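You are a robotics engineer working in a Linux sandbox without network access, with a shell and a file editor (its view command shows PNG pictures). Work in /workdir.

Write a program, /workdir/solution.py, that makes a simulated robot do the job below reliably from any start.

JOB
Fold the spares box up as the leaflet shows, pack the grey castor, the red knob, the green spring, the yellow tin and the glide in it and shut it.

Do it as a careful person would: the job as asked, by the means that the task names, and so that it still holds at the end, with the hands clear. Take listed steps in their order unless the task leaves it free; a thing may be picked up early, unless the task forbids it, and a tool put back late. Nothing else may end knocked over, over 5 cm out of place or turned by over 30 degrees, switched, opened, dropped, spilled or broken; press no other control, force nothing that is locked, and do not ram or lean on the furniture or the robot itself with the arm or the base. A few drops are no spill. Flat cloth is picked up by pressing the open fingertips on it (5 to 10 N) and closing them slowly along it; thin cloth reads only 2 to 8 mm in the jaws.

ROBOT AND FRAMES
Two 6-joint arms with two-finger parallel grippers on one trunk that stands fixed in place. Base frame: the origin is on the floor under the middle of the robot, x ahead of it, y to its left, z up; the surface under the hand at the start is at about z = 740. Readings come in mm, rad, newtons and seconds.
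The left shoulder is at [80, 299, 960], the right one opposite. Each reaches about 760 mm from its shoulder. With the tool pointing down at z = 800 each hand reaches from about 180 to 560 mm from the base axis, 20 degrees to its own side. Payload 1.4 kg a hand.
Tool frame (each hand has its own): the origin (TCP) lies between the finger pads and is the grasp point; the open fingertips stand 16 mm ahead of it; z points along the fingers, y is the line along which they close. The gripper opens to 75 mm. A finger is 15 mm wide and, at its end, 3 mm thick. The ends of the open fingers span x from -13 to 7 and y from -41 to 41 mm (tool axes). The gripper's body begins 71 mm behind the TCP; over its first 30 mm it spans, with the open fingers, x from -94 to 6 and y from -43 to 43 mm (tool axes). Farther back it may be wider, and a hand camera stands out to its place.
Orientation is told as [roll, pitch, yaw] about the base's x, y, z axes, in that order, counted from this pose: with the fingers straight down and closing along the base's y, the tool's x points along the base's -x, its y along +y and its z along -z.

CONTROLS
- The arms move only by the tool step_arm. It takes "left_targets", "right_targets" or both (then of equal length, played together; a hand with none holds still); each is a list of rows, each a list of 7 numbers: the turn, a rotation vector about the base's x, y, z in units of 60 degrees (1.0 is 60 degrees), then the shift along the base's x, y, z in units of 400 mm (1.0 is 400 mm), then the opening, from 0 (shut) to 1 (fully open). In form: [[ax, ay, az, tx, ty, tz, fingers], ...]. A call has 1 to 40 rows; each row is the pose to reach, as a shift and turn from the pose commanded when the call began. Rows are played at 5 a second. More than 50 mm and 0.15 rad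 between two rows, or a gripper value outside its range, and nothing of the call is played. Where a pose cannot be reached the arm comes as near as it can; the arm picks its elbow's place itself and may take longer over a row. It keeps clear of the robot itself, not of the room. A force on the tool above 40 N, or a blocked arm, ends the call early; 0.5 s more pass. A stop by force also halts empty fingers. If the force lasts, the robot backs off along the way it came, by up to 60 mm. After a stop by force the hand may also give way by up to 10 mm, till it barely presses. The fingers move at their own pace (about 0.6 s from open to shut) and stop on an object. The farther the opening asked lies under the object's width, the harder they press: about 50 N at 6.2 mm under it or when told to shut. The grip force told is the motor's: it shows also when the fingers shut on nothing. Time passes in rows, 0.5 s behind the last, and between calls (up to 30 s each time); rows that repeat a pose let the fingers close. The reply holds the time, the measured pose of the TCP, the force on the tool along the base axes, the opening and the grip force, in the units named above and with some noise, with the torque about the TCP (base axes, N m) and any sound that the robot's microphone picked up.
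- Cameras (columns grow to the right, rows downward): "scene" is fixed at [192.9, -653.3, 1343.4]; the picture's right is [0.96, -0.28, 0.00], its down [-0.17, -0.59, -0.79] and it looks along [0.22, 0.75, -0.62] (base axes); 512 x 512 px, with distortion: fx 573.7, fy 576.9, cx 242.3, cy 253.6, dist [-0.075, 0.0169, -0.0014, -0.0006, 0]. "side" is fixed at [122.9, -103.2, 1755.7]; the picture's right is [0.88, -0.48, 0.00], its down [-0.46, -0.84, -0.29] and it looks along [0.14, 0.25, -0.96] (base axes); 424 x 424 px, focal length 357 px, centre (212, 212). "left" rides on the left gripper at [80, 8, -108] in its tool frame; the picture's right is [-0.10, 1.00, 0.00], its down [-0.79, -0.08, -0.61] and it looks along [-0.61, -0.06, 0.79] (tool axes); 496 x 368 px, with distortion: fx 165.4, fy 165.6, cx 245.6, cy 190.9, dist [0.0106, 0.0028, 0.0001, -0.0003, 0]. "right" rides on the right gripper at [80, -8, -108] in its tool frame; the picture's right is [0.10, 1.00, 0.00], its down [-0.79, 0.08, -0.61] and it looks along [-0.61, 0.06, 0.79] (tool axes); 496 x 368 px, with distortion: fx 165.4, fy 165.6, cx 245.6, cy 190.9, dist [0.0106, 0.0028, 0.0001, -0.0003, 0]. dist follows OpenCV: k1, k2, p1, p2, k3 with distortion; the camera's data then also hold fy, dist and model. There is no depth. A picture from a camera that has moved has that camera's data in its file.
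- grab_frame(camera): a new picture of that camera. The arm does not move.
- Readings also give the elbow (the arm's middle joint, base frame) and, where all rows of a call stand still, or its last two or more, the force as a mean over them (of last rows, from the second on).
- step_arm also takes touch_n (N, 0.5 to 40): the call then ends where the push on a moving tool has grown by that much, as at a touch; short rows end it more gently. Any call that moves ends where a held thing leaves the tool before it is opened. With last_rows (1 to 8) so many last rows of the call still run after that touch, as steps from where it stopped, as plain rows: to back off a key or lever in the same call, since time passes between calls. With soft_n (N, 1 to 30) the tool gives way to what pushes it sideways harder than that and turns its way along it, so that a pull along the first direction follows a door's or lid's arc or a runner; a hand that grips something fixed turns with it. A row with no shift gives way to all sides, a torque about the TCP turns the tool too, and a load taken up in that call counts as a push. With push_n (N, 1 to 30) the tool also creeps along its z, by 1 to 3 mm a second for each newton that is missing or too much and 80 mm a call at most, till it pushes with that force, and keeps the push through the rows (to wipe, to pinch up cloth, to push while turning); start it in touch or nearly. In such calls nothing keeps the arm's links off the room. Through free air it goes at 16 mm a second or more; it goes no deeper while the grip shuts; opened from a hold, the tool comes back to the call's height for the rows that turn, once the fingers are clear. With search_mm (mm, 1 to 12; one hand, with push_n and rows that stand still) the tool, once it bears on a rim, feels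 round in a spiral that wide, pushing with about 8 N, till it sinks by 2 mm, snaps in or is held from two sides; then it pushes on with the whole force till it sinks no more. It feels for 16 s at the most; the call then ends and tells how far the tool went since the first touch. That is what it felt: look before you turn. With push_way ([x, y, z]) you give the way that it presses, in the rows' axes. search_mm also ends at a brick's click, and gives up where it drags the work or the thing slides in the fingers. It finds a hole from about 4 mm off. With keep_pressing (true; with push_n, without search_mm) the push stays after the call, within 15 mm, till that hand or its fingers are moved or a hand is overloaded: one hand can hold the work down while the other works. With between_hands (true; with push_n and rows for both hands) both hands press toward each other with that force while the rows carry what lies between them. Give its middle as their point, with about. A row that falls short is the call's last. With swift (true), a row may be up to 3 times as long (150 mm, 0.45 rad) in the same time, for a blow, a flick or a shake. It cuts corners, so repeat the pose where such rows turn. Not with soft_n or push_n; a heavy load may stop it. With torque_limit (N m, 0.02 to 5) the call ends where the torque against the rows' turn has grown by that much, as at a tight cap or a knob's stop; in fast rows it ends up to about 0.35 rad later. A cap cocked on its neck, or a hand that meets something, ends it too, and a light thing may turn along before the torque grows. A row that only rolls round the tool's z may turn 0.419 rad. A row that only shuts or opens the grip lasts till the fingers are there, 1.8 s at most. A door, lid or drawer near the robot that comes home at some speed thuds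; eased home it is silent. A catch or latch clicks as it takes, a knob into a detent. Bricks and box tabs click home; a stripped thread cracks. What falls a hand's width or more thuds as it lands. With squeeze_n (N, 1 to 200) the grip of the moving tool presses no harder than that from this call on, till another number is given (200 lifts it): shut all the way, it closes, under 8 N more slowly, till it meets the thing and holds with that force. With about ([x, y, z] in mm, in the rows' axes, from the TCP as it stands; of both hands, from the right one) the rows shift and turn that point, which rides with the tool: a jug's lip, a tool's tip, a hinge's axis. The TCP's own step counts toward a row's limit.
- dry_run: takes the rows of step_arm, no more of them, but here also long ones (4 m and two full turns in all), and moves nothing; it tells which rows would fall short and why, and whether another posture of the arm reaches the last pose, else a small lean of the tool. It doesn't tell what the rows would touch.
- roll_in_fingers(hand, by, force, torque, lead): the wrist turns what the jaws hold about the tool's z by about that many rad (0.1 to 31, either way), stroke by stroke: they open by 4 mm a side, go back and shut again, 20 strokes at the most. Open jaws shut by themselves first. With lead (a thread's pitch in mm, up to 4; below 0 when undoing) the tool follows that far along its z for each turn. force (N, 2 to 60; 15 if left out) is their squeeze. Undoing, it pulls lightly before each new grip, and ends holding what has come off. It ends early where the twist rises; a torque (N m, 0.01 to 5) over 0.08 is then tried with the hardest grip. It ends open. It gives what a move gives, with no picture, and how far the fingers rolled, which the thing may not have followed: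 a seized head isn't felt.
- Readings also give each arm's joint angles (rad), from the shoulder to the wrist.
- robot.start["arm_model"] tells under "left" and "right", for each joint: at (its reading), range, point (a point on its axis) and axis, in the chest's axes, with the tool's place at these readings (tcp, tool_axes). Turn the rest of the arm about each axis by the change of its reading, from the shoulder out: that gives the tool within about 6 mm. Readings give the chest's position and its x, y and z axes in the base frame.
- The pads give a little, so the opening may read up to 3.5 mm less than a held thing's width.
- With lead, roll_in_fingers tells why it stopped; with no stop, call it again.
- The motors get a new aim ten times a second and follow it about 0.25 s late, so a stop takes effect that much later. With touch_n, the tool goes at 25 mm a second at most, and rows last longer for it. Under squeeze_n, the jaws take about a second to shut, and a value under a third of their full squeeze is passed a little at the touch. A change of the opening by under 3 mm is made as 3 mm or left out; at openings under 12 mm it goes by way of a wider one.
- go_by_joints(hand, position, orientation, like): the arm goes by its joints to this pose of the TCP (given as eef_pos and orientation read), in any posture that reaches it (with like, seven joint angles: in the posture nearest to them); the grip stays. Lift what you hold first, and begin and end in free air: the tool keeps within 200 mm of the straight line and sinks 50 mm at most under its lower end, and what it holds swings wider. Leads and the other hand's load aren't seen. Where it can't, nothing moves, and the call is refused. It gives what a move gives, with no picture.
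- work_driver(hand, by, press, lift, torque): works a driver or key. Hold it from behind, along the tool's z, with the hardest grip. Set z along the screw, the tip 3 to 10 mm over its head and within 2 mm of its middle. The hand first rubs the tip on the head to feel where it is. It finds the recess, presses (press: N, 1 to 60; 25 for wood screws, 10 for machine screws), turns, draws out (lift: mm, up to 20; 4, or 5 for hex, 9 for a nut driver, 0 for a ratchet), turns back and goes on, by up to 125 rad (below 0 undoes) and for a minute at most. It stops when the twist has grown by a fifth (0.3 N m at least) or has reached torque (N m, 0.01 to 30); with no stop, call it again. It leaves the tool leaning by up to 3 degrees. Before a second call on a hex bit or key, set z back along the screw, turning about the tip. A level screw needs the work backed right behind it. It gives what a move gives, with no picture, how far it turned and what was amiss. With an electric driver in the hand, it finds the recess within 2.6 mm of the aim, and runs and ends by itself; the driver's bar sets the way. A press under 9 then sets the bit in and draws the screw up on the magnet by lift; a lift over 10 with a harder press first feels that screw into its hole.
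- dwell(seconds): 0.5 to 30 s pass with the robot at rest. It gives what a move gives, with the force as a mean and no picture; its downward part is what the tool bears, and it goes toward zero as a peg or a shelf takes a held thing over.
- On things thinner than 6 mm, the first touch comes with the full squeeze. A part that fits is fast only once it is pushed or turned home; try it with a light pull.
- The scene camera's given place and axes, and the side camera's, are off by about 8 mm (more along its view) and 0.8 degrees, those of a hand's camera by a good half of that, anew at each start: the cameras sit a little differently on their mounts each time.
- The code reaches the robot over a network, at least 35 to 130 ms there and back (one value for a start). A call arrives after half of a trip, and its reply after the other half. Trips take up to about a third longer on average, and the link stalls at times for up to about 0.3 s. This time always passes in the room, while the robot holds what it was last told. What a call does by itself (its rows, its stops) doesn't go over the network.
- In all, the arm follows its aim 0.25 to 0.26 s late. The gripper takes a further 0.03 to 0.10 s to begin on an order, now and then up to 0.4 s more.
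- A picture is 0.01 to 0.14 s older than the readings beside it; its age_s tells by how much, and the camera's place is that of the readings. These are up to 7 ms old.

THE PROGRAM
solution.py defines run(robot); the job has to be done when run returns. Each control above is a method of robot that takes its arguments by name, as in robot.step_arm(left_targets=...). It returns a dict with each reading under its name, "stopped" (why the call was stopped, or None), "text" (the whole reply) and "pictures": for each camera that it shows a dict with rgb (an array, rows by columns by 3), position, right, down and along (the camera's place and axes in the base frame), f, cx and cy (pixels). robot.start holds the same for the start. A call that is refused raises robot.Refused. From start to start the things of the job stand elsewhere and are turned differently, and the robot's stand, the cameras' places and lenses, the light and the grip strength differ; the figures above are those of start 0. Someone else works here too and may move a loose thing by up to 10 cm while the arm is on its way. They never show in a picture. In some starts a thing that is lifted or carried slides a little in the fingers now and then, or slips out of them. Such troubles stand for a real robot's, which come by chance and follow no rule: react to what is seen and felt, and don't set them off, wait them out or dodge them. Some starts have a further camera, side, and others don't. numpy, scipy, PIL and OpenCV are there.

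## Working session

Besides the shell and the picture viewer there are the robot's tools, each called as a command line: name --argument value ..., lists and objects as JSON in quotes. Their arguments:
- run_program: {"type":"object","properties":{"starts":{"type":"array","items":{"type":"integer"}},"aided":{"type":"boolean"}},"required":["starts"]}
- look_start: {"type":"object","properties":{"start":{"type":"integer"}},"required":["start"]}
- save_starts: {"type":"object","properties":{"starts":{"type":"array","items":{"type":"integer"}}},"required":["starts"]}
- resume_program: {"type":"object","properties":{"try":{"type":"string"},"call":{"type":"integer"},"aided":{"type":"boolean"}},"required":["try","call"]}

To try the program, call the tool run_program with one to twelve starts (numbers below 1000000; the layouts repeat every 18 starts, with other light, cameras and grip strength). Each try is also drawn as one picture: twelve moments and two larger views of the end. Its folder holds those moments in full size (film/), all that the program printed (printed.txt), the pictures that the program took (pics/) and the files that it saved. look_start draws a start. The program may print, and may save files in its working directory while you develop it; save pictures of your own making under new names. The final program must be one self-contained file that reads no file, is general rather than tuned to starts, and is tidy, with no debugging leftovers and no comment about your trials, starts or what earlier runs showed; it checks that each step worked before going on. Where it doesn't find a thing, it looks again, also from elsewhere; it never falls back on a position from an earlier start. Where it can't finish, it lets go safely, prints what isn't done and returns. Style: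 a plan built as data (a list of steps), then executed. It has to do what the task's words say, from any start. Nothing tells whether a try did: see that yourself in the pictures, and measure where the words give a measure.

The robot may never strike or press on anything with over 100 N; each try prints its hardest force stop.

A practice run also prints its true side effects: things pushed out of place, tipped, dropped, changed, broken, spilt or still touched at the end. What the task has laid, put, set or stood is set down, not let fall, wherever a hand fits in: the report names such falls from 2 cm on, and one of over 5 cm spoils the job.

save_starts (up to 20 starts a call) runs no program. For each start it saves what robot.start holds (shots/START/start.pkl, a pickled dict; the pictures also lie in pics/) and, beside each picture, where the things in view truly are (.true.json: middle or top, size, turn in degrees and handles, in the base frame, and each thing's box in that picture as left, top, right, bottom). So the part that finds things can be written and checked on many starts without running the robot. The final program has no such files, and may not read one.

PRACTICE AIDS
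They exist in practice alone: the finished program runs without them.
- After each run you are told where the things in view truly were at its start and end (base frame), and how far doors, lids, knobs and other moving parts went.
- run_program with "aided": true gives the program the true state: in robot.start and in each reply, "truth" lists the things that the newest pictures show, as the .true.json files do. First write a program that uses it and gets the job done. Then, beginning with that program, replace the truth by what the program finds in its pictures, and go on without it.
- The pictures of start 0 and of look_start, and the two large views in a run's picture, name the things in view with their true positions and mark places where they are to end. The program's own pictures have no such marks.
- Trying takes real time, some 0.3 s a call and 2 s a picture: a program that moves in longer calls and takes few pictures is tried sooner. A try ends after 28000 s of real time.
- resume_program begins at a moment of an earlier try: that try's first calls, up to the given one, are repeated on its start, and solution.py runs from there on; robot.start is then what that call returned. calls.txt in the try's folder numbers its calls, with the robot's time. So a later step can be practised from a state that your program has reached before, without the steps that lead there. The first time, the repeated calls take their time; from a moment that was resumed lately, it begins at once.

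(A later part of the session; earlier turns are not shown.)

```bash
cd /workdir; cat src/d_plan.py
```

```text
from c_sight import *
# ---------------------------------------------------------------- choosing and making moves

SHELF = np.array([[1, 0, 0, 170], [0, 1, 0, 436], [0, -1, 0, 436], [0, 0, 1, 853], [0, 0, -1, -790.0]])
SHOULDER = 62  # radius of an arm's foot on the shelf
UNLIMITED = 200
SHORT_ROW = re.compile(r'(left|right) hand out of reach[^:]*: row (\d+)(?:.*?short by ([\d.]+) mm and ([\d.]+) rad)?')


@dataclass
class Move:
    """A waypoint of a stroke. Pose, push and point hold one entry for each option of the stroke."""
    pose: np.ndarray
    opening: float = 0.0
    force: np.ndarray = (0.0, 0.0, 0.0)
    torque: np.ndarray = (0.0, 0.0, 0.0)
    at: np.ndarray = (0.0, 0.0, 16.0)
    folds: dict = field(default_factory=dict)   # creases that the stroke has bent by then
    touches: tuple = ()                         # panels or spares that the pads may touch
    box: np.ndarray = None                      # where the stroke has dragged the box by then
    grip: float = 0.0                           # how far under `opening` the jaws are asked to go
    step: float = 30.0
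    pause: int = 0
    cost: np.ndarray = 0.0                      # how little each option is liked

    def push(self):
        return np.concatenate(np.broadcast_arrays(self.force, self.torque), -1).astype(float)


@dataclass
class Stroke:
    """The ways to do one thing: rows of options, and an arm's moves for such rows."""
    options: np.ndarray
    moves: callable
    mismatch: callable = None  # of a hold: how badly each row suits the working hand's option


def penalty(margin):
    return np.where(margin > 0, np.exp(-np.maximum(margin, 0)), np.inf)


def arm_gap(one, many):
    """Least distance of one arm's beads from each set of the other's."""
    one, many = (np.float32(points - [350, 0, 850]) for points in (one, many))
    square = (many * many).sum(-1)[..., None] + (one * one).sum(-1) - 2 * many @ one.T
    return (np.sqrt(np.maximum(square, 0)) - np.float32(RADII[:, None] + RADII)).min((1, 2))


class Hands:
    """Both arms, what is known of the table, and moves that keep clear of it."""

    def __init__(self, robot):
        self.robot, self.belief = robot, Belief()
        self.arms = [Arm(name, robot.start, self.belief.x[Belief.ARM[name]]) for name in ('left', 'right')]
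        self.gains = {arm: white_balance(robot.start['pictures'][arm.name]) for arm in self.arms}
        self.spares, self.packed, self.obstacles, self.clicks = {}, [], [], 0
        self.sights = {arm: Lens(robot.start['pictures'][arm.name], 1, arm) for arm in self.arms}
        for arm, lens in self.sights.items():
            lens.pose = arm.plan @ MOUNT[arm.name]
            lens.hide(self.shapes(arm, arm.q, 0)[0], RADII, SHELF)
            self.belief.see_fingertips(lens)

    def other(self, arm):
        return self.arms[arm is self.arms[0]]

    def call(self, control, **arguments):
        return getattr(self.robot, control)(**arguments)

    def play(self, **options):
        """Play the queued rows of both arms together, and go on past harmless hitches."""
        hitches = 0
        while any(arm.rows for arm in self.arms):
            trouble, harm = self.play_some(options)
            hitches += harm
            if hitches >= 1:
                for arm in self.arms:
                    arm.restart()
                raise Trouble(f'a move was cut short: {trouble}')

    def play_some(self, options):
        """One call of step_arm; returns what cut it short, if anything did, and how bad that is, from 0 to 1."""
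        busy = [arm for arm in self.arms if arm.rows]
        for arm in busy:
            arm.rows[:1] = [(T, arm.rows[0][1]) for T in rows_to(arm.aim, arm.rows[0][0])]
        count = max(len(arm.rows) for arm in busy)
        targets = {arm.name + '_targets': arm.wait(count - len(arm.rows)).targets() for arm in busy}
        try:
            reply = self.call('step_arm', **targets, **options)
        except self.robot.Refused as refusal:
            return refusal, 1
        self.clicks += reply['text'].count('click')
        stop, shorts = reply['stopped'] or '', SHORT_ROW.findall(reply['text'])
        last = min(count, 40, *map(int, re.findall(r'in row (\d+)', stop)), *[int(short[1]) for short in shorts])
        shorts = {name: (float(mm or 30), float(angle or 0.1)) for name, _, mm, angle in shorts}
        for arm in self.arms:
            arm.read(reply)
            if stop:
                arm.aim, arm.rows = arm.told, arm.wait(1).rows[last - 1 if arm in busy else 0:]
            elif arm in busy:
                arm.played(last, shorts.get(arm.name, (0, 0)))
            if stop or arm.name in shorts:
                arm.settled = 0
        if stop:
            return stop, 0.25 if 'left the tool' in stop and not any(arm.load for arm in self.arms) else 1
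        return 'out of reach', sum(0.05 + mm / 100 + angle for mm, angle in shorts.values())

    def level(self):
        """Let the arm with fewer queued rows wait for the other."""
        for arm in self.arms:
            arm.wait(max(len(self.other(arm).rows) - len(arm.rows), 0))

    def picture(self, arm):
        lens = Lens(self.call('grab_frame', camera=arm.name)['pictures'][arm.name], self.gains[arm], arm)
        arm.told = lens.pose @ inverse(MOUNT[arm.name])
        arm.settle()
        lens.bent = arm.bent_joints()
        if arm.width > OPEN - 1:
            self.belief.see_fingertips(lens)
        lens.pose = self.belief.camera(lens, self.belief.x)
        bodies = [self.shapes(each, each.joints(each.pose()), each.width)[0] for each in self.arms]
        lens.hide(np.vstack(bodies), np.tile(RADII, 2), SHELF)
        return lens

    def adopt(self, lenses, share, belief, poses, least=0.45):
        """Take over a fit if it found enough of the card's outline; says whether it did."""
        if share >= least:
            self.belief = belief
            for lens, pose in zip(lenses, poses):
                lens.pose = pose
            for arm in self.arms:
                arm.calibration = belief.x[Belief.ARM[arm.name]]
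        return share >= least

    def fit(self, lenses):
        return self.adopt(lenses, *self.belief.fitted(lenses))

    def look(self, arm):
        """Correct the belief by a picture; only an outline that is nowhere near it is a trouble."""
        lens = self.picture(arm)
        fit = self.belief.fitted([lens])
        if not self.adopt([lens], *fit) and fit[0] < 0.3:
            raise Trouble('the box is not where it was')

    def shapes(self, arm, q, opening, push=np.zeros(6), at=TIP):
        """Beads of the arm as it stands, beads as its controller sees it, and the room left to its joints.

        A posture in which something has gone wrong counts as tight, so that the next try takes another.
        """
        aim, foot = arm.aim_joints(q, push, at), arm.foot(arm.calibration)
        driven = joints_of(arm.side, foot @ chain(arm.side, aim + arm.calibration[:6])[2])
        room = [joint_room(aim), joint_room(driven),
                *[0.01 + 0.4 * np.linalg.norm(q - bad, axis=-1) for bad in arm.mishaps]]
        return apply(foot, arm_beads(arm.side, q, opening)), arm_beads(arm.side, aim, opening), np.min(room, 0)

    def margins(self, shapes, folds={}, touches=(), box=None, bulk=0.0):
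        """Clearances, each in units of what is comfortable; `bulk` is how far a load stands out from the fingertips."""
        real, aimed, room = shapes
        tips, pads = np.zeros((2, len(RADII)), np.float32)
        tips[TIP_BEADS] = pads[PAD_BEADS] = 999
        radii = RADII + bulk * (tips > 0)
        card, things = np.full((2,) + real.shape[:-1], 999, np.float32)
        local = np.float32(apply(inverse(self.belief.box() if box is None else box), real))
        for name, frame in panel_frames(self.belief.folds() | folds).items():
            card = np.minimum(card, card_distance(local, name, frame) + pads * (name in touches))
        for name, spare in self.spares.items():
            if spare.pose is not None:
                things = np.minimum(things, spare.distance(real) + pads * (name in touches))
        for planes in self.obstacles:
            things = np.minimum(things, (solid_distance(real, planes) - RADII - 6) / 2 + RADII)
        body = np.minimum(solid_distance(real, SHELF), solid_distance(aimed, SHELF))
        shoulders = np.hypot(aimed[..., 0] - 66, abs(aimed[..., 1]) - 300) - SHOULDER
        body[..., :HAND] = np.minimum(body, shoulders)[..., :HAND]
        clearances = [(card - 1, 5), (things - 1, 5), (real[..., 2] - TABLE + tips * (bulk == 0), 3), (body - 2, 5)]
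        return np.stack([room / 0.06] + [(d - radii).min(-1) / unit for d, unit in clearances], -1)

    def rate(self, arm, moves):
        """The options of a stroke that can be made: their numbers, their costs and their beads at each move."""
        count = max(len(move.pose) for move in moves)
        joints = [np.broadcast_to(arm.joints(move.pose), (count, 6)) for move in moves]
        keep = np.flatnonzero(joint_room(np.array(joints)).min(0) > -0.05)
        cost, shapes = np.zeros((len(keep), 5)), []
        for move, q in zip(moves, joints):
            if not len(keep):
                break
            push, at = np.broadcast_to(move.push(), (count, 6)), np.broadcast_to(move.at, (count, 3))
            shape = self.shapes(arm, q[keep], move.opening, push[keep], at[keep])
            cost = np.maximum(cost, penalty(self.margins(shape, move.folds, move.touches, move.box)))
            good = np.isfinite(cost).all(1)
            keep, cost, shapes = keep[good], cost[good], [s[:, good] for s in shapes + [np.array(shape[:2])]]
        return keep, cost.sum(1) + np.broadcast_to(sum(move.cost for move in moves), count)[keep], np.array(shapes)

    def present(self, arm):
        return self.shapes(arm, arm.q, arm.width, arm.push, arm.at)

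    def choose(self, stroke, hold=None, arms=None):
        """The least cost of a stroke, its arm and option, and the other arm's option for holding meanwhile."""
        best, choice = np.inf, None
        for arm in arms or self.arms:
            moves = stroke.moves(arm, stroke.options)
            keep, cost, shapes = self.rate(arm, moves)
            if not len(keep):
                continue
            if hold is None:
                if arms and self.other(arm).push.any():
                    beside = self.present(self.other(arm))
                    apart = np.min([arm_gap(beside[k], shape[k]) for shape in shapes for k in (0, 1)], 0)
                    cost += penalty((apart - 5) / 8)
                if cost.min() < best:
                    best, choice = cost.min(), (arm, stroke.options[keep[cost.argmin()]], None)
                continue
            holding = hold.moves(self.other(arm), hold.options)
            holding += [replace(holding[-1], folds=move.folds, cost=0) for move in moves if move.folds]
            held, held_cost, held_shapes = self.rate(self.other(arm), holding)
            for i in np.argsort(cost)[:200 * bool(len(held))]:
                total = cost[i] + held_cost + hold.mismatch(hold.options[held], stroke.options[keep[i]])
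                crowding = np.zeros(len(held))
                for shape in shapes[::-1, :, i]:
                    for k in (0, 1):
                        j = np.flatnonzero(total + crowding < best)
                        apart = arm_gap(shape[k], held_shapes[-1, k, j])
                        crowding[j] = np.maximum(crowding[j], penalty((apart - 5) / 8))
                j = np.argmin(total + crowding)
                if total[j] + crowding[j] < best:
                    best, choice = total[j] + crowding[j], (arm, stroke.options[keep[i]], hold.options[held[j]])
        return best, choice

    def clearances(self, arm, q, opening):
        """The margins of an arm in free air, and last its margin from the other arm."""
        other = self.other(arm)
        beside, shapes = self.present(other), self.shapes(arm, q, opening)
        apart = np.minimum(arm_gap(beside[0], shapes[0]), arm_gap(beside[1], shapes[1]))
        return np.c_[self.margins(shapes, bulk=arm.bulk), (apart - (5 if other.push.any() else 25)) / 8]

    def route(self, arm, goal, opening):
        """The legs, in joint angles, of a free way to a pose, or None; the opening changes after the first leg."""
        margins = functools.partial(self.clearances, arm)

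        def toll(q, room):
            height = chain(arm.side, q)[2][:, 2, 3] - TABLE
            return 0.1 + np.exp(-np.clip(room / 3, -2, None)).sum(1) + height / 500 * (arm.load is not None)

        start, end = arm.joints(np.array([arm.plan, goal]))
        first, last = margins(start[None], arm.width)[0], margins(end[None], opening)[0]
        allowed = np.minimum(0, np.minimum(first, np.r_[last[:-1], 0]) - 0.3)
        spread = grid((230, 330, 450), np.array([0, 130, 260, 400]) * arm.side, (830, 900, 970))
        hops, ends = shift([0, 0, 0, -60], np.array([0, 0, 80, 0]) * arm.side, [45, 110, 30, 30]), (arm.plan, goal)
        vias = [[arm.home], *[place(T[:3, :3], spread) for T in ends], *[hops @ T for T in ends]]
        vias = np.vstack([(start + end) / 2, arm.joints(np.vstack(vias))])
        nodes = np.vstack([start, end, vias[(margins(vias, opening) >= allowed).all(1)]])
        rows = np.ceil(np.max(abs(nodes[:, None] - nodes) / [0.06, 0.07, 0.09, 0.11, 0.11, 0.13], -1) + 1e-6)
        tolls = toll(nodes, margins(nodes, opening))
        cost, legs = rows * np.minimum(tolls[:, None], tolls) + 0.2, {}
        cost[0, 1] = np.inf
        while True:
            before, way = dijkstra(cost, indices=0, return_predecessors=True)[1], [1]
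            if before[1] < 0:
                return None
            while way[0]:
                way.insert(0, before[way[0]])
            if all(leg in legs for leg in zip(way, way[1:])):
                return [legs[leg] for leg in zip(way, way[1:])]
            for i, j in zip(way, way[1:]):
                if (i, j) not in legs:
                    legs[i, j] = q = np.linspace(nodes[i], nodes[j], int(rows[i, j]) + 1)[1:]
                    room = margins(q, opening if i else arm.width)
                    cost[i, j] = toll(q, room).sum() + 0.2 if (room >= allowed).all() else np.inf

    def travel(self, arm, goal, opening=None, ask=True):
        """Queue a move through free air; the other arm makes way if it has to."""
        opening, other = arm.opening if opening is None else opening, self.other(arm)
        legs = self.route(arm, goal, opening)
        if legs is None and ask and not other.push.any():
            self.travel(other, other.home, ask=False)
            self.play()
            legs = self.route(arm, goal, opening)
        if legs is None:
            raise Trouble(f'no free way for the {arm.name} arm')
        arm.swing(legs[0])
        arm.opening = opening
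        return arm.swing(np.vstack(legs[1:]))

    def park(self, arm):
        if gap(arm.plan, arm.home)[0] > 25:
            self.travel(arm, arm.home)
            self.play()

    def follow(self, arm, moves, holder=None):
        """Queue a stroke; the hand that holds the work leans against its sideways push."""
        for move in moves:
            arm.go(move.pose, move.push(), max(move.opening - move.grip, 0), np.array(move.at), move.step)
            arm.wait(move.pause)
            if holder:
                holder.wait(max(0, len(arm.rows) - len(holder.rows) - 1))
                holder.go(holder.plan, np.r_[-0.45 * move.push()[:2], holder.push[2]])
```

```bash
cd /workdir; cat runs/075_start113/printed.txt; sed -n 245,330p runs/075_start113/calls.txt | cut -c1-200; cat tmp/pp.py; cat tmp/g3.py; cat tmp/pic.py
```

```text
turn the four ears in: the box is not where it was
raise the front and roll the inner wall in till its tabs click: a move was cut short: stopped in row 2 (right hand): the force on the tool passed its limit at 40 N (the readings are from after the stop); the commanded pose is now the measured one
raise the front and roll the inner wall in till its tabs click: the fingers do not get down beside the front wall
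raise the front and roll the inner wall in till its tabs click: the fingers do not get down beside the front wall
raise the front and roll the inner wall in till its tabs click: a move was cut short: stopped in row 6 (left hand): the force on the tool passed its limit at 40 N (the readings are from after the stop); the commanded pose is now the measured one
raise the front and roll the inner wall in till its tabs click: the fingers do not get down beside the front wall
raise the front and roll the inner wall in till its tabs click: the fingers do not get down beside the front wall
Not done: raise the front and roll the inner wall in till its tabs click; fold the wings up; fold the flap up; raise the back wall; pack the grey castor; pack the red knob; pack the green spring; pack the yellow tin; pack the glide; shut the lid
245 598.9 s step_arm
246 605.7 s step_arm
247 609.8 s step_arm
248 611.6 s step_arm
249 616.4 s step_arm
250 616.4 s grab_frame
251 619.1 s step_arm
252 620.1 s step_arm
253 622.5 s step_arm
254 622.6 s grab_frame
255 631.3 s step_arm
256 633.5 s step_arm
257 635.3 s step_arm
258 636.6 s step_arm
259 638.0 s step_arm
260 640.1 s step_arm
261 641.7 s step_arm
262 642.7 s step_arm
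263 643.7 s step_arm
264 644.6 s step_arm
265 648.0 s step_arm
266 649.6 s step_arm
267 650.5 s step_arm
268 651.5 s step_arm
269 652.5 s step_arm
270 653.3 s step_arm
271 654.7 s step_arm
272 656.7 s step_arm
273 658.5 s step_arm
274 659.6 s step_arm
275 660.8 s step_arm
276 666.7 s step_arm
277 671.0 s step_arm
278 678.3 s step_arm
279 678.3 s grab_frame
280 684.6 s step_arm
281 689.6 s step_arm
282 689.6 s grab_frame
283 692.3 s step_arm
284 692.4 s grab_frame
285 695.2 s step_arm
286 696.2 s step_arm
287 699.6 s step_arm
288 699.7 s grab_frame
289 704.7 s step_arm
290 706.7 s step_arm
291 708.9 s step_arm
292 711.0 s step_arm
293 713.2 s step_arm
294 715.0 s step_arm
295 717.0 s step_arm
296 718.2 s step_arm
297 719.4 s step_arm
298 722.8 s step_arm
299 727.3 s step_arm
300 731.7 s step_arm
301 731.8 s grab_frame
302 735.2 s step_arm
303 743.3 s step_arm
304 743.3 s grab_frame
305 747.6 s step_arm
306 747.7 s grab_frame
307 750.5 s step_arm
308 751.6 s step_arm
309 756.4 s step_arm
310 756.4 s grab_frame
311 761.5 s step_arm
312 763.5 s step_arm
313 765.6 s step_arm
314 767.8 s step_arm
315 770.0 s step_arm
316 772.0 s step_arm
317 774.0 s step_arm
318 775.1 s step_arm
319 776.3 s step_arm
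320 779.3 s step_arm
321 783.2 s step_arm
322 788.2 s step_arm
323 788.3 s grab_frame
324 792.3 s step_arm
325 796.7 s step_arm
326 796.7 s grab_frame
327 803.3 s step_arm
328 803.3 s grab_frame
329 806.0 s step_arm
330 807.0 s step_arm
# pp.py RUN:call,call+RUN2:.. width cols [crop l,t,r,b]
import sys,glob,os,cv2,numpy as np
ims=[]
for spec in sys.argv[1].split('+'):
    run,ids=spec.split(':');d=glob.glob(f'/workdir/runs/{run}*')[0]
    grabs=[int(l.split()[0]) for l in open(d+'/calls.txt') if 'grab_frame' in l]
    fs=sorted(glob.glob(d+'/pics/*.png'),key=lambda f:int(os.path.basename(f).split('_')[0]));fs=[f for f in fs if not os.path.basename(f).startswith('000')]
    grabs=grabs[len(grabs)-len(fs):]
    for i in ids.split(','):
        k=int(np.argmin([abs(g-int(i)) for g in grabs]));im=cv2.imread(fs[k])
        if len(sys.argv)>4 and 'scene' in fs[k]:
            l,t,r,b=map(int,sys.argv[4].split(','));im=im[t:b,l:r]
        w=int(sys.argv[2]);h=int(w*.75);sc=min(w/im.shape[1],h/im.shape[0]);im=cv2.resize(im,None,fx=sc,fy=sc,interpolation=cv2.INTER_CUBIC)
        o=np.zeros((h,w,3),'u1');o[:im.shape[0],:im.shape[1]]=im[:h,:w]
        cv2.putText(o,run[-2:]+' '+str(grabs[k]),(5,18),0,.6,(0,0,255),2);ims.append(o)
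c=int(sys.argv[3])
while len(ims)%c: ims.append(0*ims[0])
cv2.imwrite('/workdir/tmp/m.jpg',np.vstack([np.hstack(ims[i:i+c]) for i in range(0,len(ims),c)]))
import sys;sys.path.insert(0,'/workdir/tmp')
from pic import *
from g2 import load
np.set_printoptions(precision=3,suppress=True,linewidth=200)
L={0:(341,47,-12),1:(343,-37,25),2:(325,-40,-9),3:(379,-30,-9),4:(380,-38,2),5:(323,-19,-24),6:(499,-163,-2),7:(409,-158,-7),8:(444,-48,-14),9:(378,-168,4),10:(323,-126,-28),11:(344,61,-9),12:(434,-121,-15),13:(447,-7,-8),14:(268,21,-162),15:(410,18,-3),16:(466,-51,-11),17:(384,-124,17)}
class Replay(Dev):
    echo='only';quiet=True
    def call(s,control,**k): return {'pictures':{k['camera']:picture(s.run,s.queue.pop(0))}}
    def adopt(s,lenses,share,*a,**k): s.shares.append(round(share,2));return Job.adopt(s,lenses,share,*a,**k)
    def views(s,views):
        out=[]
        for k in range(len(views)):
            ps=[picture(s.run,c) for c in s.queue[:2]]
            for p in ps:
                arm=[a for a in s.arms if a.name==p['cam']][0];arm.told=Lens(p,1,arm).pose@inverse(MOUNT[arm.name]);arm.width=75
            for p in ps: out.append(s.picture([a for a in s.arms if a.name==p['cam']][0]))
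        return out
def replay(run):
    d=glob.glob(f'/workdir/runs/{run}*')[0]
    F=Fake();F.start['pictures']={n:load(d+f'/pics/000_{n}.json') for n in ('left','right')}
    J=Replay(F);J.run=run;J.shares=[];J.queue=[int(l.split()[0]) for l in open(d+'/calls.txt') if 'grab_frame' in l][:40];return J
if __name__=='__main__':
  for d in sorted(glob.glob('/workdir/runs/068_*'))+[f'/workdir/runs/067_start{n}' for n in (37,38,42,43,45,49,52)]:
    run=d.split('/')[-1];n=int(d.split('start')[1])%18
    J=replay(run);J.seek=lambda *a:0
    J.survey();x=J.belief.x
    print(n,np.round(x[:2]-L[n][:2]),J.shares,*[I(np.r_[a.calibration[:6]*1000,a.calibration[12:15]]) for a in J.arms],flush=True)
import sys;sys.path.insert(0,'/workdir/dev')
from harness import *
import json
from PIL import Image
def picture(run,call):
    d=glob.glob(f'/workdir/runs/{run}*')[0]
    grabs=[int(l.split()[0]) for l in open(d+'/calls.txt') if 'grab_frame' in l]
    fs=sorted(glob.glob(d+'/pics/*.png'),key=lambda f:int(os.path.basename(f).split('_')[0]));fs=[f for f in fs if not os.path.basename(f).startswith('000')]
    assert len(fs)==len(grabs),(len(fs),len(grabs))
    f=fs[grabs.index(call)];p=json.load(open(f[:-3]+'json'));p['rgb']=np.array(Image.open(f))[...,:3];p['cam']=f.split('_')[-1][:-4];return p
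def state(run,call):
    d=glob.glob(f'/workdir/runs/{run}*')[0]
    ns=sorted(int(os.path.basename(f)[5:-4]) for f in glob.glob(d+'/state*.pkl'));n=max([k for k in ns if k<=call and k>0] or [ns[1]])
    J=Dev.resume(None,run,n);J.echo='only';return J
def lens_of(J,run,call):
    p=picture(run,call);arm=[a for a in J.arms if a.name==p['cam']][0]
    lens=Lens(p,J.gains[arm],arm);arm.told=lens.pose@inverse(MOUNT[arm.name]);arm.push=np.zeros(6);lens.bent=arm.bent_joints();lens.pose=J.belief.camera(lens,J.belief.x)
    lens.hide(J.shapes(arm,arm.joints(arm.pose()),75)[0],RADII,SHELF);lens.n=call
    return lens
```

```bash
cd /workdir; python3 tmp/pp.py 075_start113:250,254,279,282,284,288 496 3; cat dev/harness.py; cat src/c_sight.py
```

```text
import sys; sys.path.insert(0,'/workdir/src')
import pickle,glob,time,os,traceback
from h_job import *
np.set_printoptions(precision=1,suppress=True,linewidth=160)
def draw(lens,frames,scale=2):
    im=cv2.resize(np.clip(lens.image[...,::-1],0,255).astype('u1'),None,fx=scale,fy=scale,interpolation=cv2.INTER_CUBIC)
    P=edge_points(frames);P=P[P[:,2]>20];P=P[cast(frames,P/P[:,2:])>P[:,2]-1]
    for u in (lens.pixels(P) if len(P) else []): cv2.circle(im,tuple(np.clip(np.round((u+.5)*scale-.5),-9999,9999).astype(int)),1,(255,0,0),-1)
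    return im
SHORT=lambda k:k[11:].replace('left ','L').replace('right ','R').replace(' wall','').replace('wall ','').replace('lid ','').replace('front ear','fe').replace('back ear','be')
I=lambda v:np.round(v).astype(int)
yaw_of=lambda T:np.degrees(np.arctan2(T[1,0],T[0,0]))
class DevMixin:
    calls=0;truth={};verbose=True;now=0;echo=False;quiet=False;watch=None;seen={}
    def log(s,*a):
        if s.quiet: return
        t=' '.join(map(str,(s.calls,*a)))
        if s.echo: print(t)
        if s.echo!='only':
            with open('log.txt','a') as f: f.write(t+'\n')
    def call(s,control,**kw):
        r=getattr(s.robot,control)(**kw);s.calls+=1
        if 'truth' in r and control=='grab_frame':
            s.truth=dict(s.truth,**{t['name']:t for t in r['truth']})
        if control!='grab_frame':
            s.truth={}
            extra=[l for l in r['text'].split('\n') if l and not l.startswith(('time_s','left_','right_','chest','left joints allow','right joints allow','stops so far'))]
            if extra or r['stopped']: s.log('!!',str(r['stopped'])[:90],*([str(extra)[:230]] if not r['stopped'] else [(a,I(r[a+'_force']),np.round(r[a+'_joint angles'],2).tolist()) for a in ('left','right') if a in r['stopped']]))
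            s.now=r['time_s']
        return r
    def picture(s,arm):
        aim=arm.aim;lens=super().picture(arm);lens.n=s.calls
        if arm.aim is not aim: s.log('  settle',arm.name,I((arm.aim-aim)[:3,3]),'%.3f'%gap(aim,arm.aim)[1])
        return lens
    def adopt(s,lenses,share,belief,poses,least=0.45):
        x0=s.belief.x.copy();ok=super().adopt(lenses,share,belief,poses,least)
        for lens in lenses:
            V=inverse(lens.pose)@s.belief.box()
            cv2.imwrite(f'v{lens.n:03d}.jpg',draw(lens,{k:V@T for k,T in panel_frames(s.belief.folds()).items()}))
        s.log('  fit',ok,[l.n for l in lenses],'%.2f'%share,'d',(s.belief.x-x0)[:3]*[1,1,57.3]);return ok
    def chosen(s,stroke,hold=None,arms=None):
        t=time.time();c,ch=s.choose(stroke,hold,arms)
        s.log('choose',stroke.moves.__qualname__.split('.')[1],round(c,2),*((ch[0].name,ch[1],ch[2]) if ch else ()),f'{time.time()-t:.1f}s')
        if ch is None: raise NoRoom('no room for the hands')
        return ch
    def plan_carry(s,name,*a):
        t=time.time();c=super().plan_carry(name,*a);s.log('plan_carry',name,c[0].name,c[1],len(c[2].options),f'{time.time()-t:.1f}s');return c
    def route(s,arm,goal,opening):
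        t=time.time();r=super().route(arm,goal,opening);t=time.time()-t
        if t>2.5 or r is None or getattr(s,'routes',0): s.log('route',arm.name,r and [(len(l),*I(chain(arm.side,l[-1])[2][:3,3]).tolist()) for l in r],f'{t:.1f}s')
        return r
    def drive(s,*a,**k):
        n=s.calls;r=super().drive(*a,**k);s.log('  drive',round(a[3][0]),'->',round(r),'of',round(a[3][-1]),s.calls-n,'calls');return r
    def telling_views(s,arm,creases):
        t=time.time();r=super().telling_views(arm,creases);T=inverse(s.belief.box())@r[0];s.log('  view',arm.name,len(r),I(T[:3,3]),round(yaw_of(T@rigid(DOWN))),f'{time.time()-t:.1f}s');return r
    def effort(s,strokes,goal,without=()):
        c=super().effort(strokes,goal,without);s.efforts.append('%.0f,%.0f,%.0f:%.1f%s'%(*goal*[1,1,57.3],c,'*'*len(without)));return c
    def make_room(s,strokes,easy):
        s.efforts=[];t=time.time()
        try: super().make_room(strokes,easy)
        finally: s.log('room',len(s.efforts),*(s.efforts if len(s.efforts)<7 else s.efforts[:3]+s.efforts[-3:]),f'{time.time()-t:.0f}s')
    def pick(s,names,strokes,easy):
        s.efforts=[];t=time.time();n=super().pick(names,strokes,easy);s.log('pick',n,*s.efforts[:4],f'{time.time()-t:.0f}s');return n
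    def shift_box(s,way):
        s.log('shift',*[I(w*[1,1,57.3]) for w in way]);super().shift_box(way)
    def slide(s,way):
        s.log('slide');super().slide(way)
    def set_aside(s,name,*a):
        s.log('aside',name);super().set_aside(name,*a)
    def sight(s,arm,name):
        match=Spare.match;sc=[]
        def spy(sp,lens,*a,**k):
            r=match(sp,lens,*a,**k);sc.append('%.2f'%r[0]);cv2.imwrite(f's{lens.n:03d}.jpg',np.clip(lens.image[...,::-1],0,255).astype('u1'));return r
        Spare.match=spy
        try: d=super().sight(arm,name)
        finally: Spare.match=match;s.log('  score',*sc)
        s.log('  sight',name,'%.1f'%d,s.spare_error(name));return d
    def see_packed(s,arm,name):
        match=Spare.match;sc=[]
        def spy(sp,lens,*a,**k):
            r=match(sp,lens,*a,**k);sc.append('%.2f'%r[0]);cv2.imwrite(f's{lens.n:03d}.jpg',np.clip(lens.image[...,::-1],0,255).astype('u1'));return r
        Spare.match=spy
        try: super().see_packed(arm,name)
        finally: Spare.match=match;s.log('  inbox',name,*sc,s.spare_error(name))
    def spare_error(s,name):
        t=s.truth.get(name+' wheels' if 'castor' in name else name);b=s.truth.get('spares box');p=s.spares[name].pose
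        if p is None: return 'none'
        o=f'{I(p[:2,3])}/{yaw_of(p):.0f}'
        if t: o+=f" true {I(t['centre'])}"
        if name in s.truth: o+=f"/{(s.truth[name]['yaw']+90):.0f} tilt {s.truth[name]['tilt']}"
        return o
    def inspect(s,guesses=()):
        try: return super().inspect(guesses)
        finally: s.log('B',s.believed());s.log('T',s.true('scene',*['side']*('side' in s.robot.start['pictures'])) if s.aided else '')
    def turn_ear(s,*a):
        super().turn_ear(*a);s.log('B',s.believed());s.log('T',s.true('scene',*['side']*('side' in s.robot.start['pictures']),'left','right') if s.aided else '')
    def check_load(s,arm,name):
        s.log('  load',arm.width);super().check_load(arm,name)
    @property
    def aided(s): return 'truth' in s.robot.start
    def true(s,*cams):
        for c in cams*s.aided: s.call('grab_frame',camera=c)
        T=dict(s.truth);b=T.get('spares box',{})
        for side in ('left','right'):
            e=T.get(f'spares box {side} front ear',T.get(f'spares box {side} back ear'))
            if b and e and f'spares box {side} side' not in T:
                p=spin(2,-rad(b['yaw']))@(np.array(e['centre'])-b['centre'])
                if abs(e['now'])<5: T[f'spares box {side} side~']={'now':np.degrees(np.arctan2(p[2],abs(p[0])-96.6))}
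        return ' '.join(map(str,[*I(b.get('centre',[0,0])[:2]),b.get('yaw'),*(['tilt',b['tilt']] if b.get('tilt') else []),*[f"{SHORT(k)}={t['now']:.0f}" for k,t in sorted(T.items()) if k.startswith('spares') and 'now' in t and abs(t['now'])>=.8]]))
    def believed(s):
        x=s.belief.x;return f'{x[0]:.0f} {x[1]:.0f} {np.degrees(x[2]):.1f} '+' '.join(sorted(f"{SHORT('spares box '+k)}={v:.0f}" for k,v in s.belief.folds().items() if abs(v)>1.8))
    def note(s,what,arm):
        B=s.belief.box()
        s.log(what,I(apply(inverse(B)@arm.pose(),arm.at)),'plan',I(apply(inverse(B)@arm.plan,arm.at)),'w%.1f'%arm.width,I(B[:3,:3].T@arm.push[:3]),'F',I(-B[:3,:3].T@arm.force),s.true(arm.name,'scene') if what[0]=='*' else s.true('scene') if what[0]=='#' else '')
    def save(s):
        d={k:v for k,v in s.__dict__.items() if k!='robot'};pickle.dump(d,open(f'state{s.calls}.pkl','wb'))
    @classmethod
    def resume(cls,robot,run,call):
        s=cls.__new__(cls);s.__dict__=pickle.load(open(glob.glob(f'/workdir/runs/{run}*/state{call}.pkl')[0],'rb'));s.robot=robot;[(a.__dict__.setdefault('mishaps',[]),a.__dict__.setdefault('settled',np.inf)) for a in s.arms];s.belief.__dict__.setdefault('tips',{n:([],[]) for n in Belief.ARM});return s
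    def work(s,first=None,last=99,tries=99,limit=999,stop=(0,1)):
        t0=time.time()
        for k in range(getattr(s,'step',0) if first is None else first,min(last+1,len(PLAN))):
            step=PLAN[k];s.step=k;s.save();s.log('=====',k,step.what,'t=%.0f'%s.now,'real=%.0f'%(time.time()-t0))
            for _ in range(min(tries,step.tries)):
                try:
                    if getattr(s,step.action.__name__)(*step.arguments): break
                except Exception as e:
                    s.log('TROUBLE' if isinstance(e,Trouble) else 'CRASH',str(e)[:70],[f'{x.name}:{x.lineno}' for x in traceback.extract_tb(e.__traceback__)][1:6])
                    try: s.recover()
                    except Exception as e: s.log('TROUBLE again',e,[f'{x.name}:{x.lineno}' for x in traceback.extract_tb(e.__traceback__)][1:6])
                if time.time()-t0>limit*60: break
            else:
                s.log('FAILED');print('failed at',k,step.what)
                if k in stop: break
            if time.time()-t0>limit*60: s.log('TIMEUP');print('time up at',k);break
            if k==0:
                for n in s.spares: s.log(n,s.spare_error(n))
        s.step=k+1;s.save();s.let_go();s.log('END','t=%.0f'%s.now,'real=%.0f'%(time.time()-t0),'cpu=%.0f'%time.process_time(),s.true('scene'))
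class Dev(DevMixin,Job): pass
class Fake:
    """offline robot: goes where it is told"""
    class Refused(Exception): pass
    def __init__(s):
        s.start={'pictures':pickle.load(open('/workdir/shots/0/start.pkl','rb'))['pictures']}
        for n,side in (('left',1),('right',-1)):
            s.start.update({n+'_orientation':[0,0,0],n+'_eef_pos':[300,320*side,946],n+'_force':[0,0,0],n+'_width':75})
class Trace:
    """plays a few moves at a time and logs both hands"""
    every=1;tracing=False;cam='scene'
    def follow(s,arm,moves,holder=None):
        if not s.tracing: return super().follow(arm,moves,holder)
        for k in range(0,len(moves),s.every):
            super().follow(arm,moves[k:k+s.every],holder);s.play(**getattr(s,'opts',{}))
            B=s.belief.box();tip=lambda a:apply(inverse(B)@a.pose(),a.at);bead=lambda a:apply(a.foot(a.calibration),arm_beads(a.side,a.bent_joints()+a.calibration[:6],a.width))
            m=moves[k:k+s.every][-1];o=s.other(arm)
            s.log([round(v) for v in m.folds.values()],I(tip(arm)),I(tip(arm)-apply(inverse(B)@arm.plan,arm.at)),'w%.0f'%arm.width,'F',I(-B[:3,:3].T@arm.force),I(B[:3,:3].T@arm.push[:3]),*(('H',I(tip(o)),I(-B[:3,:3].T@o.force),'g%.0f'%arm_gap(bead(arm),bead(o)[None])[0]) if o.push.any() else ()),s.true(s.cam if s.cam else arm.name).replace('.0',''))
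class TDev(Trace,Dev): pass
def brief(f):
    def g(robot):
        try: f(robot)
        except Exception as e:
            print('EXC',repr(e)[:200],[f'{x.name}:{x.lineno}' for x in traceback.extract_tb(e.__traceback__)][1:9])
    return g
from b_arm import *
# ---------------------------------------------------------------- seeing the card

MOUNT = {'left': rigid(turn([-0.4967, -0.5469, 1.6024]), [79.8, 7.7, -107.7]),
         'right': rigid(turn([-0.5342, -0.4843, 1.4156]), [79.8, -7.7, -107.7])}
OPEN_TIPS = np.array([[6, -40, 16.5], [6, 40, 16.5]])


class Lens:
    """A picture with its camera model."""

    def __init__(self, picture, gains, arm):
        self.arm, self.bent, self.hidden = arm, None, None
        self.image = (picture['rgb'] * gains).astype(np.float32)
        self.size = np.array(self.image.shape[1::-1])
        self.focal = np.array([picture['f'], picture.get('fy', picture['f'])])
        self.centre = np.array([picture['cx'], picture['cy']])
        self.dist = np.array(picture.get('dist', np.zeros(5)), float)
        U, _, V = np.linalg.svd(np.c_[picture['right'], picture['down'], picture['along']])
        self.pose = rigid(U @ V, picture['position'])

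    def warp(self, n):
        x, y = n[..., 0], n[..., 1]
        r = np.minimum(x * x + y * y, 6.0)
        k1, k2, p1, p2, k3 = self.dist
        gain = 1 + r * (k1 + r * (k2 + r * k3))
        return np.stack([x * gain + 2 * p1 * x * y + p2 * (r + 2 * x * x),
                         y * gain + p1 * (r + 2 * y * y) + 2 * p2 * x * y], -1)

    def pixels(self, points):
        return self.warp(points[..., :2] / np.maximum(points[..., 2:], 1.0)) * self.focal + self.centre

    def rays(self, pixels):
        n = warped = (np.asarray(pixels, float) - self.centre) / self.focal
        for _ in range(5):
            n = n + warped - self.warp(n)
        return vec(n[..., 0], n[..., 1], 1)

    def shows(self, points, border=6):
        pixels = self.pixels(points)
        inside = (pixels > border).all(-1) & (pixels < self.size - 1 - border).all(-1)
        return (points[..., 2] > 25) & inside & (sample(self.hidden, pixels) < 0.01)

    def hide(self, centres, radii, solid):
        """Mark the part of the picture that these spheres and this convex solid cover."""
        pixels = np.stack(np.meshgrid(*[np.arange(1.5, n, 4) for n in self.size]), -1)
        rays, centres = self.rays(pixels).reshape(-1, 3), apply(inverse(self.pose), centres)
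        distance = np.linalg.norm(centres, axis=1)
        radii, apart = radii + 2 + 0.03 * distance, distance > radii + 32
        tangents = np.sqrt((distance ** 2 - radii ** 2)[apart])
        covered = rays @ centres[apart].T > np.outer(np.linalg.norm(rays, axis=1), tangents)
        covered = covered.any(1) | (hit(moved(solid, inverse(self.pose)), rays) < np.inf)
        self.hidden = cv2.resize(np.float32(covered.reshape(pixels.shape[:2])), tuple(self.size))


def white_balance(picture):
    """Gains that take out a hand camera's colour cast, judged by the gripper's grey body."""
    grey = picture['rgb'][290:360, 200:300].mean((0, 1))
    return np.array([1.035, 1.02, 0.965]) * grey.mean() / grey


def sample(image, pixels):
    flat = pixels.astype(np.float32).reshape(len(pixels), -1, 2)
    values = cv2.remap(image, flat[..., 0], flat[..., 1], cv2.INTER_LINEAR, borderMode=cv2.BORDER_REPLICATE)
    return values.reshape(pixels.shape[:-1] + image.shape[2:])


def warmth(rgb):
    return (rgb[..., 0] - rgb[..., 2]) / (rgb[..., 0] + rgb[..., 2] + 10)


def hit(planes, rays):
    """Depth at which rays from the origin enter a convex solid."""
    slope = planes[:, :3] @ rays.T
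    t = planes[:, 3:] / np.where(abs(slope) < 1e-9, 1e-9, slope)
    enter, leave = np.where(slope < 0, t, -np.inf).max(0), np.where(slope >= 0, t, np.inf).min(0)
    return np.where((enter < leave) & (enter > 0), enter, np.inf)


def cast(frames, rays):
    """Depth of the first panel on each ray; frames map the panels to the camera."""
    return np.min([hit(moved(PANELS[name].planes, T), rays) for name, T in frames.items()], 0)


EDGE_POINTS = np.vstack([panel.edge_points for panel in PANELS.values()])
EDGE_OWNER = np.repeat(np.arange(len(PANELS)), [len(panel.edge_points) for panel in PANELS.values()])


def edge_points(frames, index=slice(None), ahead=0.0):
    T = np.array(list(frames.values()))[EDGE_OWNER[index]]
    return apply(T, EDGE_POINTS[index, :3] + ahead * EDGE_POINTS[index, 3:])


def silhouette(lens, frames, every=1):
    """The edge points on the card's outline in a picture: their numbers, pixels and outward normals."""
    points = edge_points(frames)
    pixels = lens.pixels(points)
    along = lens.pixels(edge_points(frames, ahead=1.0)) - pixels
    length = np.hypot(*along.T)
    index = np.flatnonzero(lens.shows(points) & (length * points[:, 2] / lens.focal[0] > 0.25))[::every]
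    pixels, normals = pixels[index], along[index, ::-1] * [1, -1] / length[index, None]
    card = np.array([cast(frames, lens.rays(pixels + normals * k)) < np.inf for k in (-5, -2.5, -0.15, 0.15, 2.5, 5)])
    outward, inward = card[:3].all(0) & ~card[3:].any(0), card[3:].all(0) & ~card[:3].any(0)
    normals[inward] *= -1
    keep = outward | inward
    return index[keep], pixels[keep], normals[keep]


def find_edges(image, pixels, normals, span):
    """How far along each normal the card ends against the table, and whether it was seen to."""
    span = span[:, None]
    reach = np.ceil(span.max())
    k = np.arange(-reach - 3, reach + 4.0)
    lines = pixels[:, None] + normals[:, None] * k[:, None]
    colour = np.mean([sample(image, lines + normals[:, None, ::-1] * [-j, j]) for j in (-1.2, 0, 1.2)], 0)
    u = colour[..., 0] - colour[..., 2]
    fall = (u[:, :-4] + 1.5 * u[:, 1:-3] - 1.5 * u[:, 3:-1] - u[:, 4:]) / 2.5
    inner, outer, here, k = colour[:, :-6], colour[:, 6:], fall[:, 1:-1], k[3:-3]
    good = ((here >= fall[:, :-2]) & (here > fall[:, 2:]) & (here > 12) & (abs(k) <= span) & (warmth(inner) > 0.09)
            & (warmth(outer) < np.minimum(warmth(inner) - 0.12, 0.08)))
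    score = good * np.minimum(here, 45) * np.exp(-0.7 * (k / span) ** 2)
    best = score.argmax(1)
    a, b, c = (fall[np.arange(len(pixels)), best + j] for j in range(3))
    return k[best] + np.clip(0.5 * (a - c) / np.minimum(a - 2 * b + c, -1e-6), -0.5, 0.5), score.max(1) > 0


def find_fingertip(grey, pixel, r=14):
    """The pixel of the dark fingertip near this one, if it stands against an even background."""
    u, v = pixel.astype(int)
    patch = grey[v - r:v + r + 8, u - r:u + r + 1]
    light, dark = np.median(patch[:r // 2]), np.percentile(patch[-8:], 15)
    if light < 1.5 * dark + 10:
        return None
    count, labels = cv2.connectedComponents((patch < (light + dark) / 2).astype(np.uint8))
    finger = (labels == np.bincount(labels[-1], minlength=count)[1:].argmax() + 1).astype(np.uint8)
    top = np.flatnonzero(finger.any(1))[0]
    near = cv2.dilate(finger, np.ones((5, 5)))
    ring = (cv2.dilate(near, np.ones((5, 5))) > near)[:top + 8]
    core = cv2.erode(finger, np.ones((3, 3)))[top + 4:top + 9] > 0
    if not 4 < top < len(patch) - 9 or not core.any():
        return None
    around = patch[:top + 8][ring]
    light = np.median(around)
    if around.std() > 0.08 * light:
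        return None
    cover = np.clip((light - patch) / (light - np.median(patch[top + 4:top + 9][core])), 0, 1) * near
    widths = cover.sum(1)
    row = np.interp(2.0, np.maximum.accumulate(widths[:top + 6]), np.arange(top + 6))
    middles = cover @ np.arange(2 * r + 1) / np.maximum(widths, 1e-6)
    return np.array([u - r + np.interp(row + np.arange(2, 6), np.arange(len(patch)), middles).mean(), v - r + row])


def slopes(function, x, index):
    """Jacobian of a function with respect to some entries of x."""
    value = function(x)
    J = np.zeros((len(value), len(x)))
    for i in index:
        J[:, i] = (function(x + 1e-5 * (np.arange(len(x)) == i)) - value) / 1e-5
    return J


class Belief:
    """Kalman filter for the box's place, its creases, both arms' calibration and one picture's jitter."""

    PLACE = np.arange(3)
    FOLDS = np.arange(3, 3 + len(CREASES))
    ARM = {'left': FOLDS[-1] + 1 + np.arange(18), 'right': FOLDS[-1] + 19 + np.arange(18)}
    JITTER = FOLDS[-1] + 37 + np.arange(6)

    def __init__(self):
        self.x = np.zeros(self.JITTER[-1] + 1)
        self.P = np.eye(len(self.x)) * 0.2 ** 2
        self.tips = {name: ([], []) for name in self.ARM}
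        for side, index in zip((1, -1), self.ARM.values()):
            self.expect(index, [0, -0.011, 0.012] + [0] * 9 + [2, 0, -2, 0, -0.014, 0],
                        [0.01, 0.012, 0.015, 0.04, 0.03, 0.05, 4, 4, 5] + [0.008] * 3 + [3, 4, 4, 0.008, 0.008, 0.003])
            (points, axes, tool), tie = chain(side, np.array([0, 0.3, 1.5, 1.3, 1.57, 0])), np.eye(len(self.x))
            # the wrist's errors turn the tool about the TCP, so they come with a shift of the foot
            tie[np.ix_(index[12:15], index[3:6])] = np.cross(axes, points - tool[:3, 3])[3:].T
            self.P = tie @ self.P @ tie.T

    def box(self, x=None):
        return flat_pose(*(self.x if x is None else x)[self.PLACE])

    def folds(self, x=None):
        return dict(zip(CREASES, (self.x if x is None else x)[self.FOLDS]))

    def expect(self, index, value, deviation):
        self.x[index] = value
        self.P[index, :] = self.P[:, index] = 0
        self.P[index, index] = np.square(deviation)

    def expect_folds(self, folds, deviation):
        self.expect(self.FOLDS[[CREASES.index(name) for name in folds]], list(folds.values()), deviation)

    def loosen(self, mm):
        """Allow for the box having been nudged, and its bent creases with it."""
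        bent = self.FOLDS[abs(self.x[self.FOLDS]) > 3]
        self.P[self.PLACE, self.PLACE] += np.square([mm, mm, mm / 120])
        self.P[bent, bent] = np.maximum(self.P[bent, bent], min(0.4 * mm, 4) ** 2)

    def camera(self, lens, x):
        arm, calibration = lens.arm, x[self.ARM[lens.arm.name]]
        return arm.pose(calibration, lens.bent) @ MOUNT[arm.name] @ nudge(calibration[6:12]) @ nudge(x[self.JITTER])

    def see_fingertips(self, lens):
        """Correct a camera's mount by the open fingertips, where an earlier picture shows them alike."""
        index = self.ARM[lens.arm.name][6:12]
        for tip, sightings in zip(OPEN_TIPS, self.tips[lens.arm.name]):
            def pixel(x):
                return lens.pixels(apply(inverse(MOUNT[lens.arm.name] @ nudge(x[index])), tip))

            seen = find_fingertip(lens.image.mean(2), pixel(0 * self.x))
            if seen is None:
                continue
            sightings.append(seen)
            J, error = slopes(pixel, self.x, index), seen - pixel(self.x)
            S = J @ self.P @ J.T + 0.25 * np.eye(2)
            if error @ np.linalg.solve(S, error) < 14 and any(np.linalg.norm(seen - old) < 1 for old in sightings[:-1]):
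                gain = self.P @ J.T @ np.linalg.inv(S)
                self.x, self.P = self.x + gain @ error, self.P - gain @ S @ gain.T

    def see_card(self, lens):
        """Fit the card's outline to a picture; returns the share of it that was found, and the camera's pose."""
        self.expect(self.JITTER, 0, [0.7] * 3 + [0.002] * 3)
        x, C, W, share = self.x.copy(), self.P, np.linalg.inv(self.P), 0.8

        def view(x):
            return inverse(self.camera(lens, x)) @ self.box(x)

        for round_ in range(7):
            V, frames = view(x), panel_frames(self.folds(x))
            index, pixels, normals = silhouette(lens, {name: V @ T for name, T in frames.items()})
            if len(index) < 8:
                break

            def across(V, points):
                return np.sum(lens.pixels(apply(V, points)) * normals, 1)

            points = edge_points(frames, index)
            J = (slopes(lambda x: across(view(x), points), x, np.r_[self.PLACE, self.ARM[lens.arm.name], self.JITTER])
                 + slopes(lambda x: across(V, edge_points(panel_frames(self.folds(x)), index)), x, self.FOLDS))
            doubt = np.maximum(np.sum(J @ self.P * J, 1) * 0.36 ** round_, np.sum(J @ C * J, 1))
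            span = np.clip(2.5 * np.sqrt(doubt), 3, 28)
            offset, found = find_edges(lens.image, pixels, normals, span)
            J, offset, span, change = J[found], offset[found], span[found], np.zeros(len(x))
            for k in (2, 3, 5):
                scale = np.maximum(span / k, 0.6)
                weight = 0.2 / scale ** 2 / (1 + ((offset - J @ change) / scale) ** 2) ** 1.5
                H = W + J.T @ (J * weight[:, None])
                change = np.linalg.solve(H, J.T @ (weight * offset) - W @ (x - self.x))
            x, C = x + change, np.linalg.inv(H)
            tolerance = np.maximum(1.2, 1.8 * lens.focal[0] / apply(V, points[found])[:, 2])
            share = (np.sum(abs(offset - J @ change) < tolerance) + 8) / (len(index) + 10)
        self.x, self.P, pose = x, (C + C.T) / 2, self.camera(lens, x)
        self.x[self.JITTER] = 0
        return share, pose

    def fitted(self, lenses):
        """Fit a copy to these pictures, loosened if that helps; returns the share found, the copy and the poses."""
        fits = []
        for slack in (0, 8):
            belief = copy.deepcopy(self)
            belief.loosen(slack)
            shares, poses = zip(*map(belief.see_card, lenses))
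            fits.append(((np.mean(shares) + min(shares)) / 2 - slack / 120, belief, poses))
            if fits[-1][0] > 0.75:
                break
        return max(fits, key=lambda fit: fit[0])
```

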